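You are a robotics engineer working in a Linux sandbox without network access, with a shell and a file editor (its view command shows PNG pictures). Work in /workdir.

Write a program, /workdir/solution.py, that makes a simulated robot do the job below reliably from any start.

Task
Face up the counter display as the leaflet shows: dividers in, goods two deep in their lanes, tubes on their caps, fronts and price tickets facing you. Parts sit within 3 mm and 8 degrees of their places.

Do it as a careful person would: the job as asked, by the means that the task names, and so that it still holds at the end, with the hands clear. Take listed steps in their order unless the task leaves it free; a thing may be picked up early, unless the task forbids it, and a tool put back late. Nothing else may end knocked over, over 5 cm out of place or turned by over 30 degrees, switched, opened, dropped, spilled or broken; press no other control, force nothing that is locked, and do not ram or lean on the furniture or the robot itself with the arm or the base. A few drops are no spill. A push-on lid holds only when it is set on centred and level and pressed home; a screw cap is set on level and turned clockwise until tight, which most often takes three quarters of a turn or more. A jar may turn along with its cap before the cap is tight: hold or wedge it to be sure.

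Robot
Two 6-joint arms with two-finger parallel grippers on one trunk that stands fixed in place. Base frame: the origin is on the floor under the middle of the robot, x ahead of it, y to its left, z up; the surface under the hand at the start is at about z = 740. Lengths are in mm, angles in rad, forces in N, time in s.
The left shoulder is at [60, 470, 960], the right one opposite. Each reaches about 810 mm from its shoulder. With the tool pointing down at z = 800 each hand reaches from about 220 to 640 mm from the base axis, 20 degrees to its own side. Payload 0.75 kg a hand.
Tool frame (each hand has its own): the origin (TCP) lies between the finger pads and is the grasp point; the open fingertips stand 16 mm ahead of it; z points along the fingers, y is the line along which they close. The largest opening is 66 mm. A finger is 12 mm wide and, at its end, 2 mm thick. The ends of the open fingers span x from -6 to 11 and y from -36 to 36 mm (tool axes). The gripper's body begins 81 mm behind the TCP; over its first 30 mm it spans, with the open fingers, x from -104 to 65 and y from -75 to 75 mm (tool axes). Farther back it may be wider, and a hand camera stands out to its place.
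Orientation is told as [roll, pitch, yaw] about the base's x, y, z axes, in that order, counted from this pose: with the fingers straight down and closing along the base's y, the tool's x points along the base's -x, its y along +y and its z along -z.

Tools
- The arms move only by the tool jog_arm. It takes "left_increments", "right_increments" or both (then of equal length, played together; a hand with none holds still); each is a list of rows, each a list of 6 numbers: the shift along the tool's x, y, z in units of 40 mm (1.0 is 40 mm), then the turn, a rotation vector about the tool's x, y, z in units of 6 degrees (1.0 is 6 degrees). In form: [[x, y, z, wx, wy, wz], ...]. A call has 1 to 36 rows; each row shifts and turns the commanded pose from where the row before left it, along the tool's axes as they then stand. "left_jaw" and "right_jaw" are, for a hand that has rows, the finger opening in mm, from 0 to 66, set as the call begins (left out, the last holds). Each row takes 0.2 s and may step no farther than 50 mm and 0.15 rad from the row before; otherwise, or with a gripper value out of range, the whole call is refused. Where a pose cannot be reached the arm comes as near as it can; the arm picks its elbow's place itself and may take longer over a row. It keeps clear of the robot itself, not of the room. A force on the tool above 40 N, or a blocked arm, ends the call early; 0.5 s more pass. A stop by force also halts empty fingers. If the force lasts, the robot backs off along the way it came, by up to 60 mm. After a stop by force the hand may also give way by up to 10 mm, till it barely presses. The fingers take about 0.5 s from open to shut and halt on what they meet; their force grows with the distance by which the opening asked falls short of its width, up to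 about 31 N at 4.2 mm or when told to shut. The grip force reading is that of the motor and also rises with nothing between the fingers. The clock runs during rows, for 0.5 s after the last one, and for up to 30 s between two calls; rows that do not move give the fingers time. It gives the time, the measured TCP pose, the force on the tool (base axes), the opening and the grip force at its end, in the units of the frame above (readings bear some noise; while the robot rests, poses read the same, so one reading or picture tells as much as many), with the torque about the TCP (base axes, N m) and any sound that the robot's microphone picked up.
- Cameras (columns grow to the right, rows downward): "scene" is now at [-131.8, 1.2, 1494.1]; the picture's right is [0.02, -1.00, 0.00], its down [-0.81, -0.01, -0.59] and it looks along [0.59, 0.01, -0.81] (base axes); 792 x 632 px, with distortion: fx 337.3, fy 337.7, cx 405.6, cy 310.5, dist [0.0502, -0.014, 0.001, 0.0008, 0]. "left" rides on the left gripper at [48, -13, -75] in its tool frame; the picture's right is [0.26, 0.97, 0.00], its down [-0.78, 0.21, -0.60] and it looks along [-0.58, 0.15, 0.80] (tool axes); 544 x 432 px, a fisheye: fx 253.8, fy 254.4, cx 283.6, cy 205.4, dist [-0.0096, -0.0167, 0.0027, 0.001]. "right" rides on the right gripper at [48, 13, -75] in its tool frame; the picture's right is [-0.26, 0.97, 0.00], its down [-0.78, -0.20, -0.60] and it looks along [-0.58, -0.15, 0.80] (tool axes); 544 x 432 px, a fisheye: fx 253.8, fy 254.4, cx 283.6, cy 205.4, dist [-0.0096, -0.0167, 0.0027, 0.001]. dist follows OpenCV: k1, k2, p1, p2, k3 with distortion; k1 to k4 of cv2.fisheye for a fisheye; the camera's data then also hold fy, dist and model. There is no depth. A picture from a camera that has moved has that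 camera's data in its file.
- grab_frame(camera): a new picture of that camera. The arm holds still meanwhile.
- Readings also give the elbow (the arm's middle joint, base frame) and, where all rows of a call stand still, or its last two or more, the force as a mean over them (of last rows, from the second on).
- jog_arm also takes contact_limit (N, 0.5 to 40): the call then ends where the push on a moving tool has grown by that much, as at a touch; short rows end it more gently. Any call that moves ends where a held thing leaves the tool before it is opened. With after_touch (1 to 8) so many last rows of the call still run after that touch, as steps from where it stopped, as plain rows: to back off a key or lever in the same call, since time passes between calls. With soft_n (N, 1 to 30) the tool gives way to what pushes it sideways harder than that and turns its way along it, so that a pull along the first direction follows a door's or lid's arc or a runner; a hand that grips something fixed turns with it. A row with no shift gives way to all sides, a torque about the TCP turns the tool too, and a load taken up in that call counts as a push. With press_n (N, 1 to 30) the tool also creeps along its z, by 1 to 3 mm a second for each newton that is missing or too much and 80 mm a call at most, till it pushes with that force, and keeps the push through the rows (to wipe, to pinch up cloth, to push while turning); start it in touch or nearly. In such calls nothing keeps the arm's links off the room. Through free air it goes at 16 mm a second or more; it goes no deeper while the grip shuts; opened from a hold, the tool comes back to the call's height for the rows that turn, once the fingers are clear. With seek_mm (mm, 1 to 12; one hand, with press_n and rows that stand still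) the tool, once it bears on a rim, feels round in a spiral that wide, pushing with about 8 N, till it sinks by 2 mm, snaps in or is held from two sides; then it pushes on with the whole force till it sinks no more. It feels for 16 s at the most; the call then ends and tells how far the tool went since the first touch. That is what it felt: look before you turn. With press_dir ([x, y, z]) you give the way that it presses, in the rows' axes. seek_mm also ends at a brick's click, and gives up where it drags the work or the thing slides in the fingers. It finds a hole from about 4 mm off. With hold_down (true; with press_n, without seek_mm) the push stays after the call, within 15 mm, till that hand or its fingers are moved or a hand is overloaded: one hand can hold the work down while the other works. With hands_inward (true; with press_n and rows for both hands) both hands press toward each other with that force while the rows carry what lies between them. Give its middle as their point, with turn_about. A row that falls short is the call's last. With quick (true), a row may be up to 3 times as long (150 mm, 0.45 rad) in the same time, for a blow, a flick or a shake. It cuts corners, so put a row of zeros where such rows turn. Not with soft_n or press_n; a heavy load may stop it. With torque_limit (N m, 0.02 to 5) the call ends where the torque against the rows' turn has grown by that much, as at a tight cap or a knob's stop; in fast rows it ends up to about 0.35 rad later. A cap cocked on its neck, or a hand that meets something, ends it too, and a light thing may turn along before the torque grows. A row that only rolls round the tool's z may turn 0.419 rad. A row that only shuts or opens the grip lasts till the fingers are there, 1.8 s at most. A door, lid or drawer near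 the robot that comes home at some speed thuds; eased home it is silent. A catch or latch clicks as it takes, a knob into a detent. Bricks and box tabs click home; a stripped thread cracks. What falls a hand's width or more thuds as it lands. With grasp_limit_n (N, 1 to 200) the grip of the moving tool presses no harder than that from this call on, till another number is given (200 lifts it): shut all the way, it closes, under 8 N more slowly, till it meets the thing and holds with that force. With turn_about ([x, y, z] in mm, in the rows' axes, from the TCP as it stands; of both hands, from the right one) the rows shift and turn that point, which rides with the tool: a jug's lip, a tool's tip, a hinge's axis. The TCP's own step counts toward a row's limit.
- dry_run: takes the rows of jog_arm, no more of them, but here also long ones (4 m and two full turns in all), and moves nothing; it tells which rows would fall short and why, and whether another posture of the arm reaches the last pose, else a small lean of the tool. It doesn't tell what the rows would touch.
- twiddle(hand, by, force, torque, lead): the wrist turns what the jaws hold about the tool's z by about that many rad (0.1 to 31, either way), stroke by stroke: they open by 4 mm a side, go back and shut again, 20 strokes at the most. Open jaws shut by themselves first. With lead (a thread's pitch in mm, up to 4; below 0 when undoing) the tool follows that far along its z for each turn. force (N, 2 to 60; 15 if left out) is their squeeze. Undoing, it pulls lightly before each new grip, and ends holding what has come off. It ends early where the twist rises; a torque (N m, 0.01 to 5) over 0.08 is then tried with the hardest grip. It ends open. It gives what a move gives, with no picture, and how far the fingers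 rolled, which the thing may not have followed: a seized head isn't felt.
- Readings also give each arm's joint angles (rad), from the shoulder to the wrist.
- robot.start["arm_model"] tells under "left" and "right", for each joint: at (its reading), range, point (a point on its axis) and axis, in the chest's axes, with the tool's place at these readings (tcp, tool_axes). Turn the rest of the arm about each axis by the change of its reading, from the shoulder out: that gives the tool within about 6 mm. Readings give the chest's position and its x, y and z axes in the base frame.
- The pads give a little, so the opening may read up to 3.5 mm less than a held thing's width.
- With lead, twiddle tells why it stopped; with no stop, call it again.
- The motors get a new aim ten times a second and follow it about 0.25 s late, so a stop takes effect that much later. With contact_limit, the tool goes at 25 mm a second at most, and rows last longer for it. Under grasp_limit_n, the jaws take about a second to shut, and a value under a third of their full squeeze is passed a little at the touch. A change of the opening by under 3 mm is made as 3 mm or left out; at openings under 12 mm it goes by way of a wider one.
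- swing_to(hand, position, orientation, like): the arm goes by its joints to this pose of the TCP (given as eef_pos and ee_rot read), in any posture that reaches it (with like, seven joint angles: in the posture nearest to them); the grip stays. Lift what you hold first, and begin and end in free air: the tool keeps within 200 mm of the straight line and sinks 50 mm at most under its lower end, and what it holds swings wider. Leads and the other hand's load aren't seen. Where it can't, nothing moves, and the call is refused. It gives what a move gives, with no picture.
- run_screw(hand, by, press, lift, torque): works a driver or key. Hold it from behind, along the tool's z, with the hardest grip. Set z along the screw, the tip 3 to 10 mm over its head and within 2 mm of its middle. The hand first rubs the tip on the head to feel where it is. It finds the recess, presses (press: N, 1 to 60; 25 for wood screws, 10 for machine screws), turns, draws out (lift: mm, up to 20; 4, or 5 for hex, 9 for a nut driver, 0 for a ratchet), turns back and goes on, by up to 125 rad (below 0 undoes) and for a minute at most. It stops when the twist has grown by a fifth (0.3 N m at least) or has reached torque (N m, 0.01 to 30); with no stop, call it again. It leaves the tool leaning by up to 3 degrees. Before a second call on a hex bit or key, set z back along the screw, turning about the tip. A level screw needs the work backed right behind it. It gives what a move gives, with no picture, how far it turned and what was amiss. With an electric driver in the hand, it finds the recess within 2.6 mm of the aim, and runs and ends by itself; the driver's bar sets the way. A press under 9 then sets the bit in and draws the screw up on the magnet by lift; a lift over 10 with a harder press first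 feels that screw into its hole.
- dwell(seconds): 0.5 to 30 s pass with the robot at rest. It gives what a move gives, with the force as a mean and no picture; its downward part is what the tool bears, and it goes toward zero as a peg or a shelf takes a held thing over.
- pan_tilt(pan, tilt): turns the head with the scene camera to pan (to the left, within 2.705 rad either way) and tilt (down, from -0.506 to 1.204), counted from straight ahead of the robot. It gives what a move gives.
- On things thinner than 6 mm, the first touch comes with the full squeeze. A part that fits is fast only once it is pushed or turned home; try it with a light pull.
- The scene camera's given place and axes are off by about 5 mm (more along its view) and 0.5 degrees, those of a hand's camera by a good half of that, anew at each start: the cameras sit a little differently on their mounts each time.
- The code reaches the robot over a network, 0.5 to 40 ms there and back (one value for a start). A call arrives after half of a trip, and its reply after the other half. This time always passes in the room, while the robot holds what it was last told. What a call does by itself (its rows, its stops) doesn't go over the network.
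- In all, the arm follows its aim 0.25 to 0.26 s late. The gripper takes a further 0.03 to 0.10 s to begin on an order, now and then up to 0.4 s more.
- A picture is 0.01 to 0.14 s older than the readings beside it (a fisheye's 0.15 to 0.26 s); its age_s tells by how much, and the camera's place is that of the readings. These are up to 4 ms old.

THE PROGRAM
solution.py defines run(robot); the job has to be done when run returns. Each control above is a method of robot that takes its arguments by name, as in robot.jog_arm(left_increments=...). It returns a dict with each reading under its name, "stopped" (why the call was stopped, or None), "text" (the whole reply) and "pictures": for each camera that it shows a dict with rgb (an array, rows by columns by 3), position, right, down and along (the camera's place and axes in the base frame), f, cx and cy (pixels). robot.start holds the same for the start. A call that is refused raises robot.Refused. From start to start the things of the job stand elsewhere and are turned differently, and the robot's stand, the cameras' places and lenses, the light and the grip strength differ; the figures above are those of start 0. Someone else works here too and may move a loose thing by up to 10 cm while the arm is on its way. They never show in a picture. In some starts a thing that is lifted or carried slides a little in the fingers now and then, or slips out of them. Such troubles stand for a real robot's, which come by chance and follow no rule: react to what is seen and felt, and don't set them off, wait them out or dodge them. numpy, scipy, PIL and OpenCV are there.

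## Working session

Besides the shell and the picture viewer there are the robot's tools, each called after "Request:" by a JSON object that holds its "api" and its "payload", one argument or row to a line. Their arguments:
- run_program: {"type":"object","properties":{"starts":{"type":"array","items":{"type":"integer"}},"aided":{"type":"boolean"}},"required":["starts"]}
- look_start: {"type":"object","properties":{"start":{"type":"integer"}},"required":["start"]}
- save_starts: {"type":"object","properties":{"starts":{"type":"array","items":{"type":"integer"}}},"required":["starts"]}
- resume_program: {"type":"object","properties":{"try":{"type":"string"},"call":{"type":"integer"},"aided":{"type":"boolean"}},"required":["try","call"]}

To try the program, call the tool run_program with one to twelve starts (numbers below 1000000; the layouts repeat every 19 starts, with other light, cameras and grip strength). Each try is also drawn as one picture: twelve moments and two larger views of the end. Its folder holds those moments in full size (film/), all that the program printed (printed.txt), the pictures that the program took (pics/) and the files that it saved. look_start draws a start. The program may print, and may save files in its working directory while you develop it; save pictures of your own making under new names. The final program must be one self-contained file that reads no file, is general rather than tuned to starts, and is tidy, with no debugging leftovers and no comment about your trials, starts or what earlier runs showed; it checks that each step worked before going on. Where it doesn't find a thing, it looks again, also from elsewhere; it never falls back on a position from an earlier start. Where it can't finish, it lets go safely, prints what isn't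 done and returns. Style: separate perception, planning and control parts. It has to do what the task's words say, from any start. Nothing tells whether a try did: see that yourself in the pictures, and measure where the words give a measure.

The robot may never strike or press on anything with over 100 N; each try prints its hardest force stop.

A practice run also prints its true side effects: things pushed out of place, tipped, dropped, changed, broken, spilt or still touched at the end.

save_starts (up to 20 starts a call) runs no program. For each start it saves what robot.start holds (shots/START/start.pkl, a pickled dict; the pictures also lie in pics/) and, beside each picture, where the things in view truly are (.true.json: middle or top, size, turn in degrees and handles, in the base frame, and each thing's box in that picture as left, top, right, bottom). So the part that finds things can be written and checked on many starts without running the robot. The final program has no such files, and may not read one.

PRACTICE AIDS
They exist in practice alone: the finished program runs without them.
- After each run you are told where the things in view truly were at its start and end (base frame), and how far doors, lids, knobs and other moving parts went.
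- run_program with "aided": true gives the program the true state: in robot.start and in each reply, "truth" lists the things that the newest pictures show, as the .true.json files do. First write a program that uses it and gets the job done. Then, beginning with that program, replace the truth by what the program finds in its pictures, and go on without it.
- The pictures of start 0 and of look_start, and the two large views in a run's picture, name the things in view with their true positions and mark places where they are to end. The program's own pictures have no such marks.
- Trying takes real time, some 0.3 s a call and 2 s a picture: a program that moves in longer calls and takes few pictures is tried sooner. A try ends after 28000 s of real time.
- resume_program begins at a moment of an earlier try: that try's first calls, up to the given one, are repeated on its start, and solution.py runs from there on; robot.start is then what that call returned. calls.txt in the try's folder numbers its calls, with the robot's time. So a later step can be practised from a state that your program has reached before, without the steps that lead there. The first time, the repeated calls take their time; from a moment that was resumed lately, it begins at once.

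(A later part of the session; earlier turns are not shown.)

```bash
cd /workdir && cat src/c_vision.py
```

```text
# ======================================================================
# Perception: cameras and edge tracking
# ======================================================================

MODEL_ERROR = 0.4
OPPONENT = np.array([[1 / 3, 1 / 3, 1 / 3], [1.0, -1.0, 0.0], [0.6, 0.6, -1.2]], np.float32)


class View:
    """A picture with its lens and the pose of its camera."""

    def __init__(self, picture):
        self.rgb = picture["rgb"].astype(np.float32)
        self.fisheye = picture["model"] == "fisheye"
        self.focal = np.array([picture["f"], picture["fy"]])
        self.middle = np.array([picture["cx"], picture["cy"]])
        self.dist = np.array(picture["dist"], float)
        u, _, vt = np.linalg.svd(np.c_[picture["right"], picture["down"], picture["along"]])
        self.pose = pose(u @ vt, picture["position"])
        self.gain = np.ones(3)

    def distort(self, xy):
        k, r2 = self.dist, np.sum(xy * xy, -1, keepdims=True)
        if self.fisheye:
            return xy * (1 + r2 * (k[0] + r2 * (k[1] + r2 * (k[2] + r2 * k[3]))))
        r2 = np.minimum(r2, 3.0)
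        cross = 2 * xy[..., :1] * xy[..., 1:]
        return (xy * (1 + r2 * (k[0] + r2 * (k[1] + r2 * k[4])))
                + cross * k[[2, 3]] + (r2 + 2 * xy * xy) * k[[3, 2]])

    def pixels(self, points, camera=None):
        camera = self.pose if camera is None else camera
        local = (np.asarray(points, float) - camera[:3, 3]) @ camera[:3, :3]
        if self.fisheye:
            r = np.linalg.norm(local[..., :2], axis=-1, keepdims=True) + 1e-9
            xy = local[..., :2] / r * np.arctan2(r, local[..., 2:])
        else:
            xy = local[..., :2] / np.maximum(local[..., 2:], 1.0)
        return self.distort(xy) * self.focal + self.middle

    def rays(self, pixels):
        seen = (np.asarray(pixels, float) - self.middle) / self.focal
        xy = seen.copy()
        for _ in range(6):
            xy += seen - self.distort(xy)
        if self.fisheye:
            r = np.linalg.norm(xy, axis=-1, keepdims=True) + 1e-9
            local = np.concatenate([xy / r * np.sin(r), np.cos(r)], -1)
        else:
            local = unit(np.concatenate([xy, np.ones_like(xy[..., :1])], -1))
        return local @ self.pose[:3, :3].T

    def on_level(self, pixels, z):
        rays, eye = self.rays(pixels), self.pose[:3, 3]
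        return eye + rays * ((z - eye[2]) / np.minimum(rays[..., 2], -1e-3))[..., None]

    def shows(self, pixels, margin=4):
        size = np.array(self.rgb.shape[1::-1]) - 1
        inside = np.all((pixels > margin) & (pixels < size - margin), -1)
        if self.fisheye:
            inside &= np.linalg.norm(pixels - self.middle, axis=-1) < IMAGE_CIRCLE - margin
        return inside

    def sample(self, pixels):
        """Balanced colours at any array of pixel positions."""
        flat = np.asarray(pixels, np.float32).reshape(len(pixels), -1, 2)
        parts = [cv2.remap(self.rgb, flat[i:i + 30000], None, cv2.INTER_LINEAR, borderMode=cv2.BORDER_REPLICATE)
                 for i in range(0, len(flat), 30000)]
        return np.concatenate(parts).reshape(np.shape(pixels)[:-1] + (3,)) * self.gain.astype(np.float32)

    def grid(self, step):
        rows, columns = np.mgrid[step // 2:self.rgb.shape[0]:step, step // 2:self.rgb.shape[1]:step]
        return np.stack([columns, rows], -1).astype(float)


def render(view, bodies, pixels):
    """Depth, expected colour and body index (-1 for none) at a list of pixels."""
    rays, eye = view.rays(pixels), view.pose[:3, 3]
    depth, colour = np.full(len(rays), np.inf), np.tile(WALL_COLOUR, (len(rays), 1))
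    owner = np.full(len(rays), -1)
    for index, body in enumerate(bodies):
        rotation = body.pose[:3, :3]
        found, paint, normal = body.shape.cast((eye - body.pose[:3, 3]) @ rotation, rays @ rotation)
        nearer = found < depth
        light = 0.6 + 0.4 * np.clip(normal[nearer] @ rotation[2], -0.5, 1)
        depth[nearer], colour[nearer], owner[nearer] = found[nearer], paint[nearer] * light[:, None], index
    return depth, colour, owner


def balance(view, bodies):
    """Set the view's colour gains so that its light surfaces look as the models say."""
    pixels = view.grid(16).reshape(-1, 2)
    pixels = pixels[view.shows(pixels)]
    _, expected, owner = render(view, bodies, pixels)
    view.gain = np.ones(3)
    seen = view.sample(pixels) + 1
    light = (owner >= 0) & (expected.min(1) > 150) & (seen.min(1) > 50)
    if light.sum() > 8:
        view.gain = np.median(expected[light] / seen[light], 0)


@dataclass
class Edges:
    """Points on a body's visible edges, with the colour step expected across each."""
    body: Body
    points: np.ndarray
    pixels: np.ndarray
    normals: np.ndarray
    steps: np.ndarray
    noise: np.ndarray
    found: np.ndarray = None
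    weight: np.ndarray = None


def expected_edges(view, body, bodies, spacing=5.0):
    """Sample the edges of one body that the view should show among all the bodies."""
    eye = transform(inverse(body.pose), view.pose[:3, 3])
    ends = np.vstack([body.shape.marks] + [s.points[s.outline(eye)] for s in body.shape.solids if s.tracked])
    length = np.linalg.norm(np.diff(view.pixels(transform(body.pose, ends)), axis=1)[:, 0], axis=1)
    count = np.diff(np.floor(np.cumsum(np.r_[0, np.minimum(length, 700)]) / spacing)).astype(int)
    edge = np.repeat(np.arange(len(ends)), count)
    part = (np.arange(len(edge)) - np.repeat(np.cumsum(count) - count, count) + 0.5) / count[edge]
    run = ends[edge, 1] - ends[edge, 0]
    points = ends[edge, 0] + run * part[:, None]
    pixels = view.pixels(transform(body.pose, points))
    along = unit(view.pixels(transform(body.pose, points + 0.1 * unit(run))) - pixels)
    normals = along[:, ::-1] * [-1, 1]
    index = np.flatnonzero(view.shows(pixels, 6))
    probes = pixels[index] + np.array([-1.2, 1.2, -0.05, 0.05])[:, None, None] * normals[index]
    depth, colour, _ = render(view, bodies, probes.reshape(-1, 2))
    depth, colour = depth.reshape(4, -1), colour.reshape(4, -1, 3) @ OPPONENT.T
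    distance = np.linalg.norm(points[index] - eye, axis=1)
    steps = colour[1] - colour[0]
    crisp = (np.linalg.norm(colour[3] - colour[2], axis=1) > 8) | (edge[index] < len(body.shape.marks))
    good = (crisp & (depth[2:].max(0) > distance - 0.8) & (depth[:2].min(0) > distance - 25)
            & (np.linalg.norm(steps, axis=1) > 10))
    index = index[good]
    noise = np.hypot(1.0, MODEL_ERROR * view.focal[0] / distance[good])
    return Edges(body, points[index], pixels[index], normals[index], steps[good], noise)


def edge_response(view, edges, reach):
    """Offsets across the edges, and at each the strength of a colour step of the expected kind."""
    offsets = np.arange(-int(2 * reach) - 3, int(2 * reach) + 4) / 2
    across = edges.pixels[:, None] + offsets[:, None] * edges.normals[:, None]
    along = edges.normals[:, None, ::-1] * [1, -1]
    profile = sum(view.sample(across + t * along) for t in (-2, -1, 0, 1, 2)) @ OPPONENT.T / 5
    step = profile[:, 4:] - profile[:, :-4]
    wanted = np.broadcast_to(edges.steps[:, None], step.shape).copy()
    unsure = np.abs(edges.steps[:, 0]) < 0.5 * np.linalg.norm(edges.steps[:, 1:], axis=1) + 30
    wanted[unsure, :, 0] = np.sign(step[unsure, :, 0]) * np.maximum(np.abs(wanted[unsure, :, 0]), 20)
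    return offsets[2:-2], np.maximum(np.sum(step * unit(wanted), -1), 0)


def match_edges(view, edges, reach):
    """Find for each edge point the likeliest colour step within its reach."""
    if not len(edges.points):
        edges.found, edges.weight = edges.pixels, np.zeros(0)
        return
    offsets, strength = edge_response(view, edges, reach.max())
    inner = strength[:, 1:-1]
    enough = 0.35 * np.linalg.norm(edges.steps, axis=1, keepdims=True) + 6
    peak = (inner >= strength[:, :-2]) & (inner > strength[:, 2:])
    far = np.abs(offsets[1:-1]) / reach[:, None]
    merit = peak * (far <= 1) * np.tanh(inner / enough) * np.exp(-0.5 * far ** 2)
    best, rows = merit.argmax(1) + 1, np.arange(len(merit))
    before, top, after = (strength[rows, best + k] for k in (-1, 0, 1))
    fine = np.clip(0.25 * (after - before) / (2 * top - before - after + 1e-6), -0.25, 0.25)
    edges.found = edges.pixels + (offsets[best] + fine)[:, None] * edges.normals
    edges.weight = (merit.max(1) > 0) * np.clip((top - 4) / enough[:, 0], 0, 1)


def best_shift(view, edge_sets, reach):
    """The shift in the picture that lays the expected edges best on real ones."""
    shifts = np.stack(np.meshgrid(*[np.arange(-reach, reach + 1, 2.0)] * 2), -1).reshape(-1, 2)
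    smooth = cv2.GaussianBlur(view.rgb * view.gain.astype(np.float32), (0, 0), 1.5) @ OPPONENT.T
    slopes = np.dstack([cv2.Sobel(smooth, -1, 1, 0), cv2.Sobel(smooth, -1, 0, 1)]) / 2
    pixels, normals, steps = (np.vstack([getattr(e, k) for e in edge_sets]) for k in ("pixels", "normals", "steps"))
    if not len(pixels):
        return np.zeros(2)
    keep = slice(None, None, 1 + len(pixels) // 300)
    pixels, normals, steps = pixels[keep], normals[keep], steps[keep]
    at = np.clip(np.rint(pixels[:, None] + shifts), 0, np.array(view.rgb.shape[1::-1]) - 1).astype(int)
    filters = (normals[:, :, None] * unit(steps)[:, None, :]).reshape(-1, 6).astype(np.float32)
    strength = np.einsum("nsk,nk->ns", slopes[at[..., 1], at[..., 0]], filters)
    size = np.linalg.norm(steps, axis=1, keepdims=True)
    merit = (np.clip(strength / (0.4 * size + 10), -0.3, 1) * np.minimum(size, 60)).sum(0)
    return shifts[np.argmax(merit * (1 - 0.15 * np.sum(shifts ** 2, 1) / reach ** 2))]


@dataclass
class Fit:
    """What an alignment found: its unknowns, their covariance and how well each body fits."""
    x: np.ndarray
    covariance: np.ndarray
    support: dict
    count: dict


def align(sightings, place, covariance, search=0, doubts=(2.0, 1.0, 0.5, 0.2, 0.0)):
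    """Fit unknowns x, of mean zero and the given covariance, so that the models' edges lie on the pictures'.

    sightings: (view, bodies to track, all bodies in that view) for each picture.
    place(x) sets the poses of the views and bodies. Each round looks for edges within so many standard
    deviations as its doubt says. With search, a shift of up to so many pixels is sought first.
    """
    prior, probe = np.linalg.inv(covariance), 1e-3 * np.sqrt(np.diag(covariance))
    x = np.zeros(len(prior))

    def across(values):
        place(values)
        return np.concatenate([np.sum(view.pixels(transform(e.body.pose, e.points)) * e.normals, 1) for view, e in sets])

    for doubt in ((None,) if search else ()) + tuple(doubts):
        place(x)
        sets = [(view, expected_edges(view, body, bodies)) for view, tracked, bodies in sightings for body in tracked]
        ends = np.cumsum([len(e.points) for _, e in sets])[:-1]
        here = across(x)
        slopes = np.stack([(across(x + p * d) - here) / p for p, d in zip(probe, np.eye(len(x)))], 1)
        noise = np.concatenate([e.noise for _, e in sets])
        if doubt is None:
            reach = np.full(len(noise), 10.0)
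            for view, _, _ in sightings:
                own = [e for v, e in sets if v is view]
                shift = best_shift(view, own, search)
                for edges in own:
                    edges.found, edges.weight = edges.pixels + shift, np.ones(len(edges.pixels))
        else:
            reach = 2 * noise + doubt * np.minimum(np.sqrt(np.sum(slopes @ covariance * slopes, 1)), 12)
            for (view, edges), part in zip(sets, np.split(reach, ends)):
                match_edges(view, edges, part)
        weight = np.concatenate([e.weight for _, e in sets])
        error = here - np.concatenate([np.sum(e.found * e.normals, 1) for _, e in sets])
        for width in (0.8, 0.6, 0.45, 0.35, 0.3):
            trust = weight / (1 + (error / (width * reach)) ** 2) ** 2 / (0.6 * reach) ** 2
            information = slopes.T @ (slopes * trust[:, None]) + prior
            step = -np.linalg.solve(information, slopes.T @ (trust * error) + prior @ x)
            x, error = x + step, error + slopes @ step
    place(x)
    support, count = {}, {}
    for (_, edges), good in zip(sets, np.split(weight * (np.abs(error) < 1.2 * noise), ends)):
        support[edges.body] = support.get(edges.body, 0) + good.sum()
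        count[edges.body] = count.get(edges.body, 0) + len(good)
    return Fit(x, np.linalg.inv(information), {b: support[b] / max(count[b], 1) for b in count}, count)
```

```bash
cd /workdir && cat src/d_belief.py
```

```text
# ======================================================================
# Perception: what is where
# ======================================================================

RESTING = np.array([1, 1, 0.02, 0.0003, 0.0003, 0.015])
FREE = np.array([1, 1, 1, 0.015, 0.015, 0.015])
PINCHED = np.array([1, 0.25, 1, 0.005, 0.015, 0.005])
PICTURE_NOISE = np.array([0.12, 0.12, 0.12, 0.001, 0.001, 0.001])


def freedom(thing):
    """The ways in which a thing may have moved a little: on its foot, in a slot, or between the fingers."""
    if thing.carrier is None:
        return np.diag(FREE if thing.place and thing.place.depth else RESTING)
    lever = np.cross(np.eye(3), thing.local[:3, 3]).T
    about_tcp = np.block([[np.eye(3), lever], [np.zeros((3, 3)), np.eye(3)]])
    return about_tcp * (FREE * [1, 0.4, 1, 1, 1, 1] if thing.kind.round else PINCHED)


class Belief:
    """A Kalman filter over all that is uncertain. Each owner keeps its own mean and is nudged from here."""

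    def __init__(self):
        self.rows, self.covariance = {}, np.zeros((0, 0))

    def reset(self, owner, spread):
        if owner not in self.rows:
            self.rows[owner] = len(self.covariance) + np.arange(len(spread))
            self.covariance = np.pad(self.covariance, (0, len(spread)))
        self.loosen(owner, spread, np.zeros(len(spread)))

    def loosen(self, owner, spread, keep=None):
        """Add doubt, given as standard deviations or as a matrix whose columns are ways to move."""
        rows = self.rows[owner]
        if keep is not None:
            self.covariance[rows] *= keep[:, None]
            self.covariance[:, rows] *= keep
        modes = np.diag(spread) if spread.ndim == 1 else spread
        self.covariance[np.ix_(rows, rows)] += modes @ modes.T

    def project(self, slopes):
        """The map from the state to the owners' pose errors, and their covariance as one picture sees them."""
        projection = np.zeros((6 * len(slopes), len(self.covariance)))
        for index, (owner, slope) in enumerate(slopes.items()):
            projection[6 * index:6 * index + 6, self.rows[owner]] = slope
        return projection, projection @ self.covariance @ projection.T + np.diag(np.tile(PICTURE_NOISE ** 2, len(slopes)))

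    def absorb(self, projection, before, fit):
        gain = np.linalg.solve(before, projection @ self.covariance).T
        self.covariance -= gain @ (before - fit.covariance) @ gain.T
        self.covariance = (self.covariance + self.covariance.T) / 2
        step = gain @ fit.x
        for owner, rows in self.rows.items():
            owner.nudge(step[rows])


class HandSense:
    """Where a hand and its camera truly are: the motors' readings plus errors learned from pictures.

    The errors are the joints' zeros, their bending under load, a shift and turn of the tool, a shift and
    tilt of the shoulder, and a passing part that is forgotten as the arm moves.
    """
    DOUBT = np.r_[0.012, 0.012, 0.018, 0.04, 0.03, 0.05, 0.001, 0.005, 0.006, 0.006, [1.0] * 3, [0.004] * 3,
                  [2.5] * 3, [0.002] * 2, 0.0015, 0.0015, 0.002, 0.003, 0.003, 0.003]

    def __init__(self, hand, belief):
        self.name, self.model, self.belief = hand, Kinematics(hand), belief
        self.errors, self.payload = np.zeros(len(self.DOUBT)), 0.0
        self.motors = self.last_seen = np.zeros(6)
        self.body = Body(hand_shape(WIDE_OPEN), pose())
        self.mount = pose()
        belief.reset(self, self.DOUBT)

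    def effects(self, q):
        """How each error shows in the joint angles."""
        tool, slope, none = self.model.tool(q), self.model.jacobian(q), np.zeros((3, 3))
        tilts = np.vstack([np.cross(np.eye(3)[:2], tool[:3, 3] - self.model.shoulder).T, np.eye(3)[:, :2]])
        twists = np.c_[np.block([[tool[:3, :3], none], [none, tool[:3, :3]]]), np.eye(6)[:, :3], tilts]
        weighted = slope.T * [1, 1, 1, 4e4, 4e4, 4e4]
        return np.c_[np.eye(6), np.diag(self.model.torques(q, self.payload))[:, 1:5],
                     np.linalg.solve(weighted @ slope + 30 * np.eye(6), weighted @ twists), np.eye(6)]

    def motors_for(self, q):
        """The readings at which the arm truly has a posture."""
        return q - self.effects(q) @ self.errors

    def update(self):
        self.q = self.motors
        for _ in range(2):
            self.q = self.motors + self.q - self.motors_for(self.q)
        self.body.local = self.model.tool(self.q)

    def nudge(self, step):
        self.errors += step
        self.update()

    def age(self):
        """Forget the passing errors as far as the arm has moved since its last picture."""
        keep = np.ones(len(self.DOUBT))
        keep[-6:] = 0.97 * np.exp(-np.linalg.norm(self.motors - self.last_seen) / 0.6)
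        self.belief.loosen(self, self.DOUBT * np.sqrt(1.00002 - keep ** 2), keep)
        self.last_seen = self.motors
        self.nudge(self.errors * (keep - 1))

    def slope(self):
        return self.model.jacobian(self.q) @ self.effects(self.q)

    def find_mount(self, picture, reading):
        """Place the camera on the hand by the open fingers in its picture."""
        view, fingers = View(picture), Body(hand_shape(WIDE_OPEN), pose())
        view.gain = np.full(3, 190 / np.percentile(view.rgb, 85))
        told = inverse(reading) @ view.pose

        def place(x):
            view.pose = nudged(told, x)
        align([(view, [fingers], [fingers])], place, np.diag(np.repeat([2.0, 0.003], 3) ** 2), 0, (2, 1.5, 1, 0.5, 0.2, 0))
        self.mount = view.pose


class HeadSense:
    """Where the scene camera truly is."""
    name, mount = "scene", pose()

    def __init__(self, picture, belief):
        self.body = Body(Shape([block((-1, 1), (-1, 1), (-9, -8), BLACK, False)]), View(picture).pose)
        self.nudge = self.body.nudge
        belief.reset(self, np.repeat([5.0, 0.009], 3))

    def age(self):
        pass

    @staticmethod
    def slope():
        return np.eye(6)


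class Scene:
    """The display, the things and the rest of the table as the pictures have shown them."""

    def __init__(self):
        self.belief = Belief()
        self.display = Body(DISPLAY, pose())
        self.table = Body(TABLE, pose(), self.display)
        self.things, self.backdrop = [], []

    def bodies(self, but=()):
        return [b for b in [self.display, self.table] + self.backdrop + [t for t in self.things if not t.missing] if b not in but]

    def where(self, place):
        return self.display.pose @ place.local

    def offset(self, thing, place):
        """How far a thing's foot is from a place, and by which angle it is turned or tilted against it."""
        off = inverse(self.where(place)) @ thing.pose
        return np.linalg.norm(off[:3, 3]), max(abs(wrap(yaw_of(off), thing.kind.period)), tilt_of(off))

    def add(self, kind, at, spread):
        self.things.append(Thing(kind.shape, at, kind=kind))
        self.belief.reset(self.things[-1], spread)
        return self.things[-1]

    def fit(self, sense, view, tracked, bodies, search):
        """Align a picture with the models; the scene itself stays as it is."""
        movers = [sense.body] + tracked
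        origins = [body.local for body in movers]
        projection, covariance = self.belief.project({sense: sense.slope(), **{body: np.eye(6) for body in tracked}})

        def place(x):
            for body, origin, step in zip(movers, origins, x.reshape(-1, 6)):
                body.local = nudged(origin, step)
            view.pose = sense.body.pose @ sense.mount
        fit = align([(view, tracked, bodies)], place, covariance, search, (1, 0.6, 0.3, 0.15, 0, 0) if search else (2.2, 1, 0.4, 0, 0))
        place(0 * fit.x)
        return projection, covariance, fit

    def observe(self, sense, view, others=(), reach=430):
        """Learn from a picture. Gives for each body that should show clearly whether it does."""
        sense.age()
        view.pose = sense.body.pose @ sense.mount
        bodies = self.bodies() + [sense.body, *others]
        balance(view, bodies)
        near = [b for b in [self.display] + self.things
                if b in bodies and np.linalg.norm(b.centre - view.pose[:3, 3]) < reach + b.shape.radius]
        tracked = [b for b in near if len(expected_edges(view, b, bodies).points) >= 10]
        for body in tracked:
            if body is not self.display:
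                self.belief.loosen(body, 0.15 * freedom(body))
        seen = {}
        while tracked:
            tries = [self.fit(sense, view, tracked, bodies, 0)]
            if overall(tries[0][2]) < 0.6:
                tries.append(self.fit(sense, view, tracked, bodies, 40))
            projection, covariance, fit = max(tries, key=lambda result: overall(result[2]))
            seen.update({b: fit.support[b] for b in tracked if fit.count[b] >= 20})
            if min(fit.support.values()) >= 0.4:
                self.belief.absorb(projection, covariance, fit)
                break
            tracked = [b for b in tracked if fit.support[b] >= 0.4]
        view.pose = sense.body.pose @ sense.mount
        return seen


def overall(fit):
    return sum(fit.support[b] * n for b, n in fit.count.items()) / max(sum(fit.count.values()), 1)
```

```bash
cd /workdir && cat src/e_paths.py src/f_plans.py
```

```text
# ======================================================================
# Planning: paths
# ======================================================================

@dataclass
class Mover:
    """An arm, its finger gap and what it holds, among obstacles."""
    arm: Kinematics
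    bodies: list
    gap: float = WIDE_OPEN
    load: Cloud = None
    in_hand: np.ndarray = None

    def clearance(self, q, limit=30.0):
        """The least room that arm, hand and load have in each of a stack of postures, up to a limit."""
        elbow, wrist, tool, _ = self.arm.links(np.atleast_2d(q))
        shoulder = self.arm.shoulder
        balls = np.stack([shoulder + (elbow - shoulder) * t for t in (0.4, 0.6, 0.8, 1)]
                         + [elbow + (wrist - elbow) * t for t in (0.15, 0.3, 0.45, 0.6, 0.75, 0.88, 1)]
                         + [wrist + 40 * tool[:, :3, 2]], 1)
        least = np.full(len(tool), float(limit))
        for body in self.bodies:
            hull = body.shape.hull
            local = transform(inverse(body.pose), balls)
            at, ball = np.nonzero(np.linalg.norm(local - hull.centre, axis=-1) < hull.radius + ARM_RADII + limit)
            if len(at):
                np.minimum.at(least, at, hull.distance(local[at, ball]) - ARM_RADII[ball])
        parts = [(hand_cloud(self.arm.hand, round(self.gap)), tool)]
        if self.load is not None:
            parts.append((self.load, tool @ self.in_hand))
        for cloud, poses in parts:
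            least = np.minimum(least, cloud.clearance(poses, self.bodies + [ROBOT_BASE], limit))
            apart = np.linalg.norm(transform(poses, cloud.centres)[:, :, None] - balls[:, None, :6], axis=-1)
            least = np.minimum(least, (apart - cloud.radii[:, None] - ARM_RADII[:6]).min((1, 2)) + 15)
        return least

    def tilt(self, q):
        return tilt_of(self.arm.tool(q) @ self.in_hand) if self.load is not None else np.zeros(len(q))

    def passable(self, a, b, room, tilt):
        """Whether the straight way between two postures keeps so much room; less will do near its ends."""
        count = 3 + int(np.abs(b - a) @ [35, 35, 25, 12, 18, 9])
        part = np.linspace(0, 1, count)
        way = a + part[:, None] * (b - a)
        if self.tilt(way).max() > tilt:
            return False
        ends = self.clearance(way[[0, -1]], room) - 2
        needed = np.minimum(room - 2, np.minimum(ends[0] + 40 * part, ends[1] + 40 * (1 - part)))
        return all(np.all(self.clearance(way[k::4], room) >= needed[k::4]) for k in (2, 0, 1, 3) if k < count)

    def waypoints(self, a, b, count, rng):
        """Random postures above the table with the tool turned much as at either end."""
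        ends = self.arm.tool(np.array([a, b]))
        mix = rng.random((count, 1))
        places = ends[0, :3, 3] * mix + ends[1, :3, 3] * (1 - mix) + rng.normal(0, 1, (count, 3)) * [90, 90, 0]
        places[:, 2] = rng.uniform(ends[:, 2, 3].min(), 1220, count)
        scale = rng.choice([0.2, 0.8, 2.0], count)
        turns = turn_z(rng.normal(0, scale)) @ turn_y(rng.normal(0, 0.15, count)) @ turn_x(rng.normal(0, 0.15, count))
        q = self.arm.solve(pose(turns @ ends[rng.integers(2, size=count), :3, :3], places)).reshape(-1, 6)
        raised = np.array([a, b])[rng.integers(2, size=count // 5)]
        raised[:, 1:3] += rng.normal((-0.3, 0.1), 0.2, (len(raised), 2))
        q = np.vstack([q, raised])
        return q[self.arm.slack(q) > 0.03]

    def route(self, a, b, rng):
        """Postures to pass on the way from a to b, ending with b; None if none is found."""
        level = self.tilt(np.array([a, b])).max()
        for count, room, tilt in ((0, 28, 0.4), (100, 28, 0.4), (250, 22, 0.7), (400, 14, 1.2)):
            nodes = np.array([a, b])
            if count:
                more = self.waypoints(a, b, count, rng)
                nodes = np.vstack([nodes, more[(self.clearance(more, room) >= room) & (self.tilt(more) < level + tilt)]])
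            cost = np.linalg.norm((nodes[:, None] - nodes) * JOINT_WEIGHT, axis=-1)
            cost, passed = cost + 0.15 * cost ** 2 + 0.3, set()
            for _ in range(1 + count // 2):
                total, before = dijkstra(cost, indices=0, return_predecessors=True)
                if np.isinf(total[1]):
                    break
                chain = [1]
                while chain[0]:
                    chain.insert(0, before[chain[0]])
                for i, j in zip(chain, chain[1:]):
                    if (i, j) not in passed and not self.passable(nodes[i], nodes[j], room, level + tilt):
                        cost[i, j] = cost[j, i] = np.inf
                        break
                    passed.add((i, j))
                else:
                    return nodes[chain[1:]]
        return None


# ======================================================================
# Planning: which hand takes what, how, and by way of which spots
# ======================================================================

MODELS = tuple(Kinematics(hand) for hand in SIDES)
MARGIN = np.array([0.1, 0.05, 0.17, 0.1, 0.1, 0.1])
STANDOFF, HOP_COST = 90.0, 5.0
LIFTS = (30.0, 56.0, 112.0)
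TWISTS = np.array([-50, -35, -18, 18, 35, 50]) * DEG
TICKET_LEANS = np.array([12, 15, 18, 21, 24]) * DEG
TICKET_BITE = 3.5
GRIP, OUTSIDE, ABOVE, GATE = 0, 4, 6, 8
ANY_THING = Shape([block(TABLE_X, TABLE_Y, (0, 205))])


def stations(tools, lift):
    """Tool poses on the empty hand's way from a grasp (up to OUTSIDE) and on the loaded hand's (up to GATE)."""
    back = np.array([0, 12, 28, 55, STANDOFF, 0, 0, 25, 50])[:, None]
    up = np.array([0, 0, 0, 0, 0, 0.5, 1, 1, 1])[:, None] * lift
    return shifted(tools[..., None, :, :], up * UP - back * tools[..., None, :3, 2])


def reach(tools, caution=1.0):
    """Postures for rows of tool poses, by arm and wrist bend, and the strain of each row."""
    q = np.swapaxes(np.stack([model.solve(tools) for model in MODELS]), -2, -3)
    room = np.minimum(q - JOINT_LOW, JOINT_HIGH - q).min(-2) / MARGIN
    room[..., 4] = np.minimum(room[..., 4], np.abs(q[..., 4]).min(-1) / 0.25)
    easy = (room.min(-1) > caution) & (np.ptp(q, axis=-2).max(-1) < 1.5 - 0.3 * caution)
    return q, np.where(easy, np.sum(np.maximum(room, 1) ** -2.0, -1), np.inf)


@dataclass
class Visit:
    """A hand's visit to a pose of a thing: the postures at its stations, and how the thing is lifted and twisted."""
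    pose: np.ndarray
    lift: float
    twist: float
    postures: np.ndarray


class Access:
    """The cheapest known visits to take or leave a thing somewhere, by arm, grasp and wrist bend."""

    def __init__(self, kind):
        self.kind = kind
        self.costs = np.full((2, len(kind.grasps), 2), np.inf)
        self.visits = np.empty(self.costs.shape, object)
        self.gates = np.zeros(self.costs.shape + (6,))

    def add(self, at, lift, bodies, twist=0.0, extra=0.0, caution=1.0):
        """Try all grasps on the thing at a pose, and keep the visits that are cheaper than those known."""
        kind, at_turned = self.kind, at @ standing(0, 0, 0, twist)
        tried = np.flatnonzero([grasp.steers or not twist for grasp in kind.grasps])
        q, costs = reach(stations(at_turned @ kind.tools[tried], lift), caution)
        costs += extra + np.array([kind.grasps[i].cost / 2 for i in tried])[:, None]
        gaps = np.array([WIDE_OPEN if twist else kind.grasps[i].gap for i in tried])
        loose = [b for b in bodies if isinstance(b, Thing) and b.is_loose]
        fixed = [b for b in bodies if b not in loose]
        needed = min(1.5, kind.cloud.clearance(shifted(at, 3 * UP)[None], bodies, 5)[0] - 0.7) - 2 * (1 - caution)
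        for arm, gap in itertools.product(range(2), set(gaps)):
            row, bend = np.nonzero((costs[arm] < self.costs[arm, tried]) & (gaps == gap)[:, None])
            if not len(row):
                continue
            ways, grasp = q[arm, row, bend], tried[row]
            room = np.minimum(*[Mover(MODELS[arm], group, gap).clearance(ways.reshape(-1, 6), 25 + more) - more
                                for group, more in ((fixed, 0), (loose, 4 * caution))]).reshape(len(ways), -1).min(1)
            carried = MODELS[arm].tool(ways[:, OUTSIDE + 1:]) @ inverse(kind.tools[grasp, None])
            free = kind.cloud.clearance(carried.reshape(-1, 4, 4), bodies, 5).reshape(len(ways), -1).min(1) > needed
            total = costs[arm, row, bend] + np.where(free & (room > 3.5 * caution), (9 / np.maximum(room, 1)) ** 2, np.inf)
            for k in np.flatnonzero(total < self.costs[arm, grasp, bend]):
                index = arm, grasp[k], bend[k]
                self.costs[index], self.gates[index] = total[k], ways[k, GATE]
                self.visits[index] = Visit(at, lift, twist, ways[k])
        return self


@dataclass
class Hop:
    """One carry of a thing: into its place, or else to a spot on the table."""
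    thing: Thing
    place: Place
    hand: str
    grasp: Grasp
    source: Visit
    target: Visit
    cost: float


class Planner:
    def __init__(self, scene, rng):
        self.scene, self.rng = scene, rng
        self.spot_tables, self.entry_costs = {}, {}

    def exit(self, thing, bodies):
        """The ways to take a thing from where it is."""
        access, local = Access(thing.kind), transform(inverse(self.scene.display.pose), thing.pose[:3, 3])
        steers = any(grasp.steers for grasp in thing.kind.grasps) and tilt_of(thing.pose) < 0.1
        for lift in LIFTS if DISPLAY.hull.distance(local) < 110 else LIFTS[:1]:
            access.add(thing.pose, lift, bodies, extra=(lift - LIFTS[0]) / 200)
            for twist in TWISTS if steers and access.costs.min() > 0.9 else ():
                access.add(thing.pose, lift, bodies, twist, 1 + (twist / 0.6) ** 2 + (lift - LIFTS[0]) / 200)
        return access

    def entry(self, place, bodies, kind=None, caution=1.0):
        """The ways to put a thing into its place. A ticket has to go in leaning, for the goods stand close behind."""
        access, at = Access(kind or place.kind), self.scene.where(place)
        if place.kind in TICKETS:
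            for lean in TICKET_LEANS:
                leaning = at @ pose(turn_y(-lean), (place.depth - TICKET_BITE) * UP)
                access.add(leaning, place.lift, bodies, extra=(lean / 0.2) ** 2, caution=caution)
        else:
            for yaw in np.arange(0, 2 * np.pi - 0.1, place.kind.period):
                access.add(at @ standing(0, 0, 0, yaw), place.lift, bodies, caution=caution)
        return access

    def spots(self, kind):
        """Upright poses all over the table, and the strain of each by arm and grasp."""
        if kind not in self.spot_tables:
            x, y, yaw = self.rng.uniform((TABLE_X[0] + 25, -560, -np.pi), (300, 560, np.pi), (5000, 3)).T
            x[::3] = self.rng.uniform(TABLE_X[0] + 25, -30, len(x[::3]))
            poses = self.scene.table.pose @ standing(x, y, 0, yaw)
            poses = poses[(np.abs(poses[:, 1, 3]) < 480) & (self.room_at(kind, poses, [self.scene.display]) > 12)][:1800]
            tools = [stations(part[:, None] @ kind.tools, LIFTS[0])[:, :, [GRIP, OUTSIDE]] for part in np.array_split(poses, 20)]
            strain = np.concatenate([reach(part)[1].min(-1) for part in tools], 1)
            self.spot_tables[kind] = poses, np.moveaxis(strain, 0, 1) + [grasp.cost / 2 for grasp in kind.grasps]
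        return self.spot_tables[kind]

    def room_at(self, kind, poses, bodies):
        """How far a thing standing at each pose would be from other bodies and from the table's edge."""
        inside = transform(inverse(self.scene.table.pose) @ poses, kind.shape.hull.points)
        edge = np.minimum(inside[..., 0] - TABLE_X[0], TABLE_Y[1] - np.abs(inside[..., 1])).min(1)
        return np.minimum(edge, kind.cloud.clearance(poses, [b for b in bodies if b is not self.scene.table], 70))

    def hop(self, thing, place, source, target, onward=0.0):
        """The best single carry between two accesses for which there is a way."""
        way = np.linalg.norm((source.gates[:, :, :, None] - target.gates[:, :, None]) * JOINT_WEIGHT, axis=-1)
        costs = source.costs[..., None] + target.costs[:, :, None] + 0.25 * way + 3 * (way > 2.5)
        arm, grasp, first, second = np.unravel_index(np.argmin(costs), costs.shape)
        if np.isinf(costs.min()):
            return None
        return Hop(thing, place, MODELS[arm].hand, source.kind.grasps[grasp], source.visits[arm, grasp, first],
                   target.visits[arm, grasp, second], costs.min() + onward)

    def relay(self, thing, source, finish, bodies, allowed=None):
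        """The first hop of the cheapest chain of spots. finish: the last hop's cost by arm and grasp.

        With allowed, a test of spots, the thing is only to be set aside on one that passes it.
        """
        poses, strain = self.spots(source.kind)
        room = self.room_at(thing.kind, poses, bodies)
        crowding = np.where((room > 14) & (allowed is None or allowed(poses)), (25 / np.maximum(room, 1)) ** 2, np.inf)
        poses, strain, crowding = (values[np.isfinite(crowding)] for values in (poses, strain, crowding))
        walk = np.linalg.norm(poses[:, :3, 3] - thing.pose[:3, 3], axis=1) / 400
        start, checked = source.costs.min(-1), {}
        for _ in range(80 if len(poses) else 0):
            last = (strain + finish).min((1, 2)) + crowding
            middle = strain + last[:, None, None] + HOP_COST
            before = (strain + middle.min(0)).min((1, 2)) + crowding
            onward = np.minimum(last, before)
            if allowed is not None:
                onward = crowding + 0.5 * np.minimum(onward, 20)
            total = (strain + start).min((1, 2)) + onward + walk
            chain = [np.argmin(total)]
            if np.isinf(total[chain[0]]):
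                return None
            if allowed is None and before[chain[0]] < last[chain[0]]:
                chain.append(np.argmin((middle + strain[chain[0]]).min((1, 2))))
            unchecked = [spot for spot in chain if spot not in checked]
            if not unchecked:
                return self.hop(thing, None, source, checked[chain[0]], onward[chain[0]] + HOP_COST)
            checked[unchecked[0]] = Access(source.kind).add(poses[unchecked[0]], LIFTS[0], bodies)
            strain[unchecked[0]] = np.maximum(checked[unchecked[0]].costs.min(-1) - 0.3, 0)
        return None

    def outlook(self, filled, waiting):
        """The least cost of entering all waiting places, in the best order, once others are filled."""
        costs = []
        for place in waiting:
            beside = frozenset(p for p in filled if np.linalg.norm(p.local[:2, 3] - place.local[:2, 3]) < 125)
            if (place, beside) not in self.entry_costs:
                bodies = [self.scene.display, *self.scene.backdrop] + [Body(p.kind.shape, self.scene.where(p)) for p in beside]
                self.entry_costs[place, beside] = self.entry(place, bodies).costs.min(initial=40)
            costs.append(self.entry_costs[place, beside] + self.outlook(filled | {place}, waiting - {place}))
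        return min(costs, default=0.0)

    def first_hops(self, jobs, ignored=()):
        """For pairs of a thing and a place, the first hop of a way that brings it there; cheapest first."""
        filled, waiting = {thing.place for thing in self.scene.things} - {None}, {place for _, place in jobs}
        hops, others = [], []
        for thing, place in jobs:
            bodies = self.scene.bodies(but=(thing, *ignored))
            source, target = self.exit(thing, bodies), self.entry(place, bodies)
            later = self.outlook(filled | {place}, waiting - {place})
            hops += filter(None, [self.hop(thing, place, source, target, later)])
            finish = target.costs.min(-1) + later
            if np.isfinite(finish.min()) and np.isfinite(source.costs.min()) and thing.kind not in TICKETS:
                others.append((source.costs.min() + finish.min(), thing, source, finish, bodies))
        for least, *job in sorted(others, key=lambda job: job[0]):
            if least + HOP_COST + 2 < min((hop.cost for hop in hops), default=np.inf):
                hops += filter(None, [self.relay(*job)])
        return sorted(hops, key=lambda hop: hop.cost)

    def clearing_hop(self, wanted):
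        """A hop that sets aside a loose thing which is in the way of a wanted hop."""
        model = Kinematics(wanted.hand)
        postures = np.vstack([wanted.source.postures, wanted.target.postures])
        mover = Mover(model, [], WIDE_OPEN, wanted.thing.kind.cloud, inverse(wanted.grasp.pose))
        room = {thing: replace(mover, bodies=[thing]).clearance(postures).min()
                for thing in self.scene.things if thing.is_loose and thing is not wanted.thing}
        blockers = sorted((thing for thing in room if room[thing] < 13), key=room.get)
        _, wrists, tools, _ = model.links(postures)
        swept = np.vstack([np.linspace(wrists, tools[:, :3, 3], 5).reshape(-1, 3), transform(self.scene.display.pose, [(150, 0, 0)])])

        def aside(poses):
            return np.linalg.norm(poses[:, None, :2, 3] - swept[:, :2], axis=-1).min(1) > 150
        for thing in blockers:
            bodies = self.scene.bodies(but=[thing])
            place = next(p for p in PLACES[::-1] if p.kind is thing.kind)
            finish = self.entry(place, [self.scene.display]).costs.min(-1)
            hop = self.relay(thing, self.exit(thing, bodies), finish, bodies, aside)
            if hop is not None:
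                return replace(hop, cost=wanted.cost + len(blockers) * (HOP_COST + 1))
        return None

    def next_hops(self, jobs):
        """What could be done next toward the jobs, the best first."""
        hops = self.first_hops(jobs)
        best = hops[0].cost if hops else np.inf
        waiting = frozenset(place for _, place in jobs)
        if best > self.outlook({thing.place for thing in self.scene.things} - {None}, waiting) + HOP_COST + 3:
            for wanted in self.first_hops(jobs, [thing for thing in self.scene.things if thing.is_loose])[:3]:
                if wanted.cost + HOP_COST + 1 < best:
                    hops += filter(None, [self.clearing_hop(wanted)])
        return sorted(hops, key=lambda hop: hop.cost)

    def vantage(self, sense, point, near, distance=280.0, azimuth=None):
        """A posture close to another from which the hand's camera sees a point, above all things."""
        count = 3000
        around = self.rng.uniform(-np.pi, np.pi, count) if azimuth is None else self.rng.normal(azimuth, 0.25, count)
        tilt, far = self.rng.uniform(0, 0.95, count), self.rng.uniform(0.75, 1.7, count) * distance
        sight = turn_z(around) @ turn_y(np.pi - tilt) @ turn_z(self.rng.uniform(-np.pi, np.pi, count))
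        cameras = pose(sight @ turn_x(self.rng.uniform(-0.35, 0.05, count)), point - far[:, None] * sight[..., 2])
        q = sense.model.solve(cameras @ inverse(sense.mount))
        cost = np.linalg.norm((q - near) * JOINT_WEIGHT, axis=-1) + 2 * np.abs(far / distance - 1)[:, None]
        usable = (sense.model.slack(q) > 0.12) & (np.abs(q[..., 4]) > 0.3)
        q = q[usable][np.argsort(cost[usable])]
        mover = Mover(sense.model, self.scene.backdrop + [Body(ANY_THING, self.scene.table.pose)])
        for part in np.array_split(q, 1 + len(q) // 100):
            free = part[mover.clearance(part, 25) >= 25] if len(part) else part
            if len(free):
                return free[0]
        return None
```

```bash
cd /workdir && cat src/g_arm.py src/h_skills.py
```

```text
# ======================================================================
# Control: one arm
# ======================================================================

SAG_PER_TORQUE = np.array([0.0, 2.85, 1.55, 11.0, 5.0, 0.0]) * 1e-3
SAG_PER_LOAD = np.array([0.0, 10.0, 8.0, 10.0, 10.0, 0.0]) * 1e-3
PLAY = np.array([3.0, 8.5, 6.0, 3.8, 3.8, 3.6]) * 1e-3
PLAY_PER_TORQUE = np.array([0.0, 1.4, 0.7, 0.0, 0.0, 0.0]) * 1e-3
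SCATTER = np.array([0.7, 1.6, 1.8, 1.2, 1.5, 1.2]) * 1e-3
JOINT_SETS = np.array(list(itertools.product((0.0, 1.0), repeat=6))[1:])
MISS_WEIGHT = np.array([1.0, 1.0, 0.3, 22.0, 22.0, 40.0])
SHOULDER = np.eye(6)[1]


class Trouble(Exception):
    """A step did not work as planned."""


class Arm:
    """Moves one arm through true postures, leading its motors by their errors, sag and friction."""

    def __init__(self, robot, sense):
        self.robot, self.sense = robot, sense
        self.hand, self.model = sense.name, sense.model
        self.drift, self.aim = np.zeros(6), None
        self.read(robot.start)

    @property
    def q(self):
        return self.sense.q

    @property
    def pose(self):
        return self.sense.body.pose

    def read(self, reply):
        turned = Rotation.from_euler("xyz", reply[f"{self.hand}_ee_rot"]).as_matrix()
        self.reading = pose(turned @ TOOL_DOWN, reply[f"{self.hand}_eef_pos"])
        self.gap = float(reply[f"{self.hand}_finger_gap"])
        q = np.delete(np.array(reply[f"{self.hand}_joint angles"], float), 2)
        weight = np.array([1, 1, 1, 120, 120, 120])[:, None]
        slope = self.model.jacobian(q) * weight
        miss = difference(self.reading, self.model.tool(q)) * weight[:, 0]
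        self.sense.motors = q + np.linalg.solve(slope.T @ slope + 3000 * np.eye(6), slope.T @ miss)
        self.sense.body.shape = hand_shape(round(self.gap))
        self.sense.update()
        if reply.get("stopped"):
            self.aim = None
            raise Trouble(f"the {self.hand} arm was stopped: {reply['stopped']}")

    def sag(self, q):
        """How far the joints rest beyond their aim in the middle of their play."""
        own, loaded = self.model.torques(q), self.model.torques(q, self.sense.payload)
        return SAG_PER_TORQUE * own + SAG_PER_LOAD * (loaded - own) + self.drift

    def play(self, q):
        """How far an aim may stray either way before friction lets the joint follow."""
        return PLAY + PLAY_PER_TORQUE * np.abs(self.model.torques(q, self.sense.payload))

    def rest(self):
        """The present aim; after a stop it is set anew where the motors are."""
        if self.aim is None:
            self.swing(self.sense.motors - self.sag(self.sense.motors))
        return self.aim

    def jog(self, aims, **options):
        """Send motor aims as rows of tool increments."""
        rows = []
        for aim in aims:
            for count in itertools.count(1):
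                poses = self.model.tool(np.linspace(self.rest(), aim, count + 1))
                steps = inverse(poses[:-1]) @ poses[1:]
                steps = np.c_[steps[:, :3, 3], turn_vector(steps[:, :3, :3])]
                if np.all(np.linalg.norm(steps.reshape(-1, 2, 3), axis=2) < (48, 0.145)):
                    break
            rows += (steps / np.repeat([40, 6 * DEG], 3)).tolist()
            self.aim = aim
        for first in range(0, len(rows), 36):
            self.read(self.robot.jog_arm(**{f"{self.hand}_increments": rows[first:first + 36]}, **options))

    def swing(self, aim):
        goal = self.model.tool(aim)
        try:
            reply = self.robot.swing_to(
                hand=self.hand, position=goal[:3, 3].tolist(), like=np.insert(aim, 2, 0).tolist(),
                orientation=Rotation.from_matrix(goal[:3, :3] @ TOOL_DOWN).as_euler("xyz").tolist())
        except self.robot.Refused as refusal:
            raise Trouble(f"the {self.hand} arm cannot go there: {refusal}") from None
        self.aim = aim
        self.read(reply)

    def follow(self, postures):
        """Pass through postures, one a row, and rest in the middle of the joints' play."""
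        offset = self.rest() - self.sense.motors + self.sag(self.sense.motors)
        start, aims, way = self.sense.motors, [], np.zeros(6)
        last = start.copy()
        for q in map(self.sense.motors_for, postures):
            moves = np.abs(q - last) > 8e-4
            way[moves], last[moves] = np.sign(q - last)[moves], q[moves]
            middle = q - self.sag(q) + offset * np.exp(-np.linalg.norm(q - start) / 0.06)
            if not aims:
                aims.append(self.aim + way * self.play(q))
            aims.append(middle + way * self.play(q))
        self.jog(aims + [aims[-1], middle])
        return np.abs(way) * (self.sense.motors - q)

    def slide(self, *poses, step=8.0):
        """Move the tool along straight lines through poses."""
        path = [self.q]
        for goal in poses:
            line = self.model.line(path[-1], goal, step)
            if line is None:
                raise Trouble(f"the {self.hand} arm cannot follow a straight line there")
            path += list(line)
        self.follow(path[1:])

    def travel(self, postures):
        """Go straight from posture to posture; a stretch with the wrist near straight is swung."""
        for goal in postures:
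            start = self.q
            way = np.linspace(start, goal, 20)
            if np.abs(way[:, 4]).min() < 0.25:
                count = 1 + int(np.abs((goal - start) * JOINT_WEIGHT).max() / 0.5)
                for q in map(self.sense.motors_for, np.linspace(start, goal, count + 1)[1:]):
                    self.swing(q - self.sag(q) + np.sign(goal - start) * self.play(q))
                self.jog([q - self.sag(q)])
                continue
            tools = self.model.tool(way)
            steps = inverse(tools[:-1]) @ tools[1:]
            count = 2 + int(max(np.linalg.norm(steps[:, :3, 3], axis=1).sum() / 35,
                                np.linalg.norm(turn_vector(steps[:, :3, :3]), axis=1).sum() / 0.11,
                                np.abs(goal - start).max() / 0.15))
            part = np.arange(1, count + 1) / count
            miss = self.follow(start + (part - np.sin(2 * np.pi * part) / 20)[:, None] * (goal - start))
            self.drift += 0.08 * np.clip(miss, -0.02, 0.02)

    def miss(self, goal, point, height=0.0):
        """How far a point of the tool is from where the goal pose has it, and what each joint does to that.

        With a height, the point is to hover that high, such that the shoulder alone would lower it there.
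        """
        at = transform(self.pose, point)
        slope = self.model.jacobian(self.q, at)
        miss, mix = np.r_[transform(goal, point) - at, difference(goal, self.pose)[3:]], np.eye(6)
        if height:
            mix[:, 2] = -slope[:, 1] / slope[2, 1]
            mix[2, 2] = 1
        mix *= MISS_WEIGHT[:, None]
        return mix @ miss + height * MISS_WEIGHT * np.eye(6)[2], mix @ slope

    def trim(self, goal, point, within, height=0.0, tries=8):
        """Edge toward a goal, each time with the few joints that promise to end nearest."""
        for _ in range(tries):
            miss, slope = self.miss(goal, point, height)
            if np.linalg.norm(miss) < within:
                break
            slopes = slope * JOINT_SETS[:, None, :]
            steps = np.linalg.solve(np.swapaxes(slopes, 1, 2) @ slopes + 300 * np.eye(6), (miss @ slopes)[..., None])[..., 0]
            left = np.sum((steps @ slope.T - miss) ** 2, 1) + np.sum((slopes * SCATTER) ** 2, (1, 2))
            step = 0.85 * steps[np.argmin(left)]
            middle = self.rest() + step
            self.jog([middle + 0.85 * np.sign(step) * self.play(self.q)] * 2 + [middle])

    def lower(self, distance, point):
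        """Lower a point of the tool, or raise it, with the shoulder alone; gives how far it went."""
        before = transform(self.pose, point)
        step = -distance / self.model.jacobian(self.q, before)[2, 1] * SHOULDER
        start, lead = self.rest(), np.sign(step) * self.play(self.q)
        self.jog(list(np.linspace(start, start + step, 2 + int(abs(distance) / 3)) + lead) + [start + step + lead, start + step])
        return before[2] - transform(self.pose, point)[2]

    def set_jaw(self, gap, **options):
        self.jog([self.rest()] * 4, **{f"{self.hand}_jaw": float(gap)}, **options)


# ======================================================================
# Control: looking, picking and placing
# ======================================================================

PARK = np.array([-0.6, -0.6, 1.9, 0.0, 1.5, 0.0])
HOVER = 3.5
TCP = np.zeros(3)


class Worker:
    """Both arms with their cameras, and the scene that they work in."""

    def __init__(self, robot):
        self.robot, self.rng = robot, np.random.default_rng(0)
        self.scene = Scene()
        self.planner = Planner(self.scene, self.rng)
        self.head = HeadSense(robot.start["pictures"]["scene"], self.scene.belief)
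        self.arms = {hand: Arm(robot, HandSense(hand, self.scene.belief)) for hand in SIDES}
        for hand, arm in self.arms.items():
            arm.sense.find_mount(robot.start["pictures"][hand], arm.reading)

    def held(self, arm):
        return next((thing for thing in self.scene.things if thing.carrier is arm.sense.body), None)

    def picture(self, sense):
        return View(self.robot.grab_frame(camera=sense.name)["pictures"][sense.name])

    def look(self, arm, thing=None):
        """Take in a picture of the hand's camera; the thing, if given, has to be where it is believed to be."""
        seen = self.scene.observe(arm.sense, self.picture(arm.sense))
        if thing is not None and seen.get(thing, 0) < 0.4:
            raise Trouble(f"the {thing.kind.name} is not where it was expected")

    def go(self, arm, q):
        """Travel to a posture through free air, with the other arm out of the way."""
        for other in self.arms.values():
            if other is not arm and q is not PARK:
                self.park(other)
        thing = self.held(arm)
        load = (thing.kind.cloud, thing.local) if thing else ()
        route = Mover(arm.model, self.scene.bodies(but=[thing]), arm.gap, *load).route(arm.q, q, self.rng)
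        if route is None:
            raise Trouble(f"the {arm.hand} arm finds no free way")
        arm.travel(route)

    def park(self, arm):
        if np.abs(arm.q - PARK).max() > 0.15:
            self.go(arm, PARK)

    def pick(self, arm, hop):
        thing, grasp = hop.thing, hop.grasp

        def tool(back):
            return thing.pose @ standing(0, 0, 0, grasp.twist) @ grasp.pose @ pose(None, (0, 0, -back))
        arm.set_jaw(grasp.gap)
        self.go(arm, hop.source[OUTSIDE])
        self.look(arm, thing)
        arm.slide(tool(36))
        self.look(arm, thing)
        arm.trim(tool(36), TCP, 2.0, tries=3)
        arm.slide(tool(0))
        arm.trim(tool(0), TCP, 1.3, tries=3)
        arm.set_jaw(0)
        if not grasp.width - 5 < arm.gap < grasp.width + 5:
            raise Trouble(f"the fingers did not close on the {thing.kind.name}")
        thing.hand_over(arm.sense.body)
        thing.place = None
        thing.local = thing.local @ standing(0, 0, 0, grasp.twist)
        pinch, across = transform(thing.local, grasp.pose[:3, 3]), thing.local[:3, :3] @ grasp.pose[:3, 1]
        thing.local = nudged(thing.local, np.r_[0, -pinch[1], 0, np.cross(across, (0, 1, 0))], pinch)
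        self.scene.belief.reset(thing, 1.5 * freedom(thing))
        arm.sense.payload = thing.kind.mass
        arm.slide(*stations(arm.pose, hop.lifts[0])[[ABOVE, GATE]])
        self.look(arm, thing)

    def hover(self, arm, thing, tool, within):
        """Hold the thing just over where a tool pose has it, so that the shoulder can lower it there."""
        for _ in range(4):
            arm.trim(tool(), thing.local[:3, 3], within, HOVER)
            self.look(arm, thing)
            if np.linalg.norm(arm.miss(tool(), thing.local[:3, 3], HOVER)[0]) < within + 0.3:
                break

    def put(self, arm, hop):
        thing = hop.thing
        depth = hop.place.depth if hop.place else 0.0

        def goal():
            return self.scene.display.pose @ hop.goal

        def tool(up=depth):
            return shifted(goal(), up * UP) @ inverse(thing.local)
        way = arm.model.track(stations(tool(0), hop.lifts[1])[[GATE]], hop.target[GATE])
        if way is None:
            raise Trouble(f"the {thing.kind.name} sits too far askew in the fingers")
        self.go(arm, way[0])
        self.look(arm, thing)
        arm.slide(tool(hop.lifts[1]), tool(depth + 12))
        self.look(arm, thing)
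        for attempt in range(4):
            self.hover(arm, thing, tool, 0.7 if hop.place else 2.0)
            arm.lower(thing.pose[2, 3] - goal()[2, 3] - depth + 3, thing.local[:3, 3])
            if depth:
                arm.slide(tool(-1.5), step=2.5)
                self.scene.belief.loosen(thing, 2 * freedom(thing))
            self.look(arm, thing)
            off = thing.pose[:3, 3] - goal()[:3, 3]
            if not hop.place or np.linalg.norm(off[:2]) < 1.5 and off[2] < 2 or attempt == 3:
                break
            arm.slide(tool(depth + HOVER + 2), step=2.5)
        thing.hand_over(None)
        arm.sense.payload = 0.0
        arm.set_jaw(hop.grasp.gap)
        thing.local = standing(*thing.pose[:2, 3], goal()[2, 3], yaw_of(thing.pose))
        thing.place = hop.place
        self.scene.belief.reset(thing, 1.5 * freedom(thing))
        arm.slide(arm.pose @ pose(None, (0, 0, -STANDOFF)))
        self.look(arm, thing)
```

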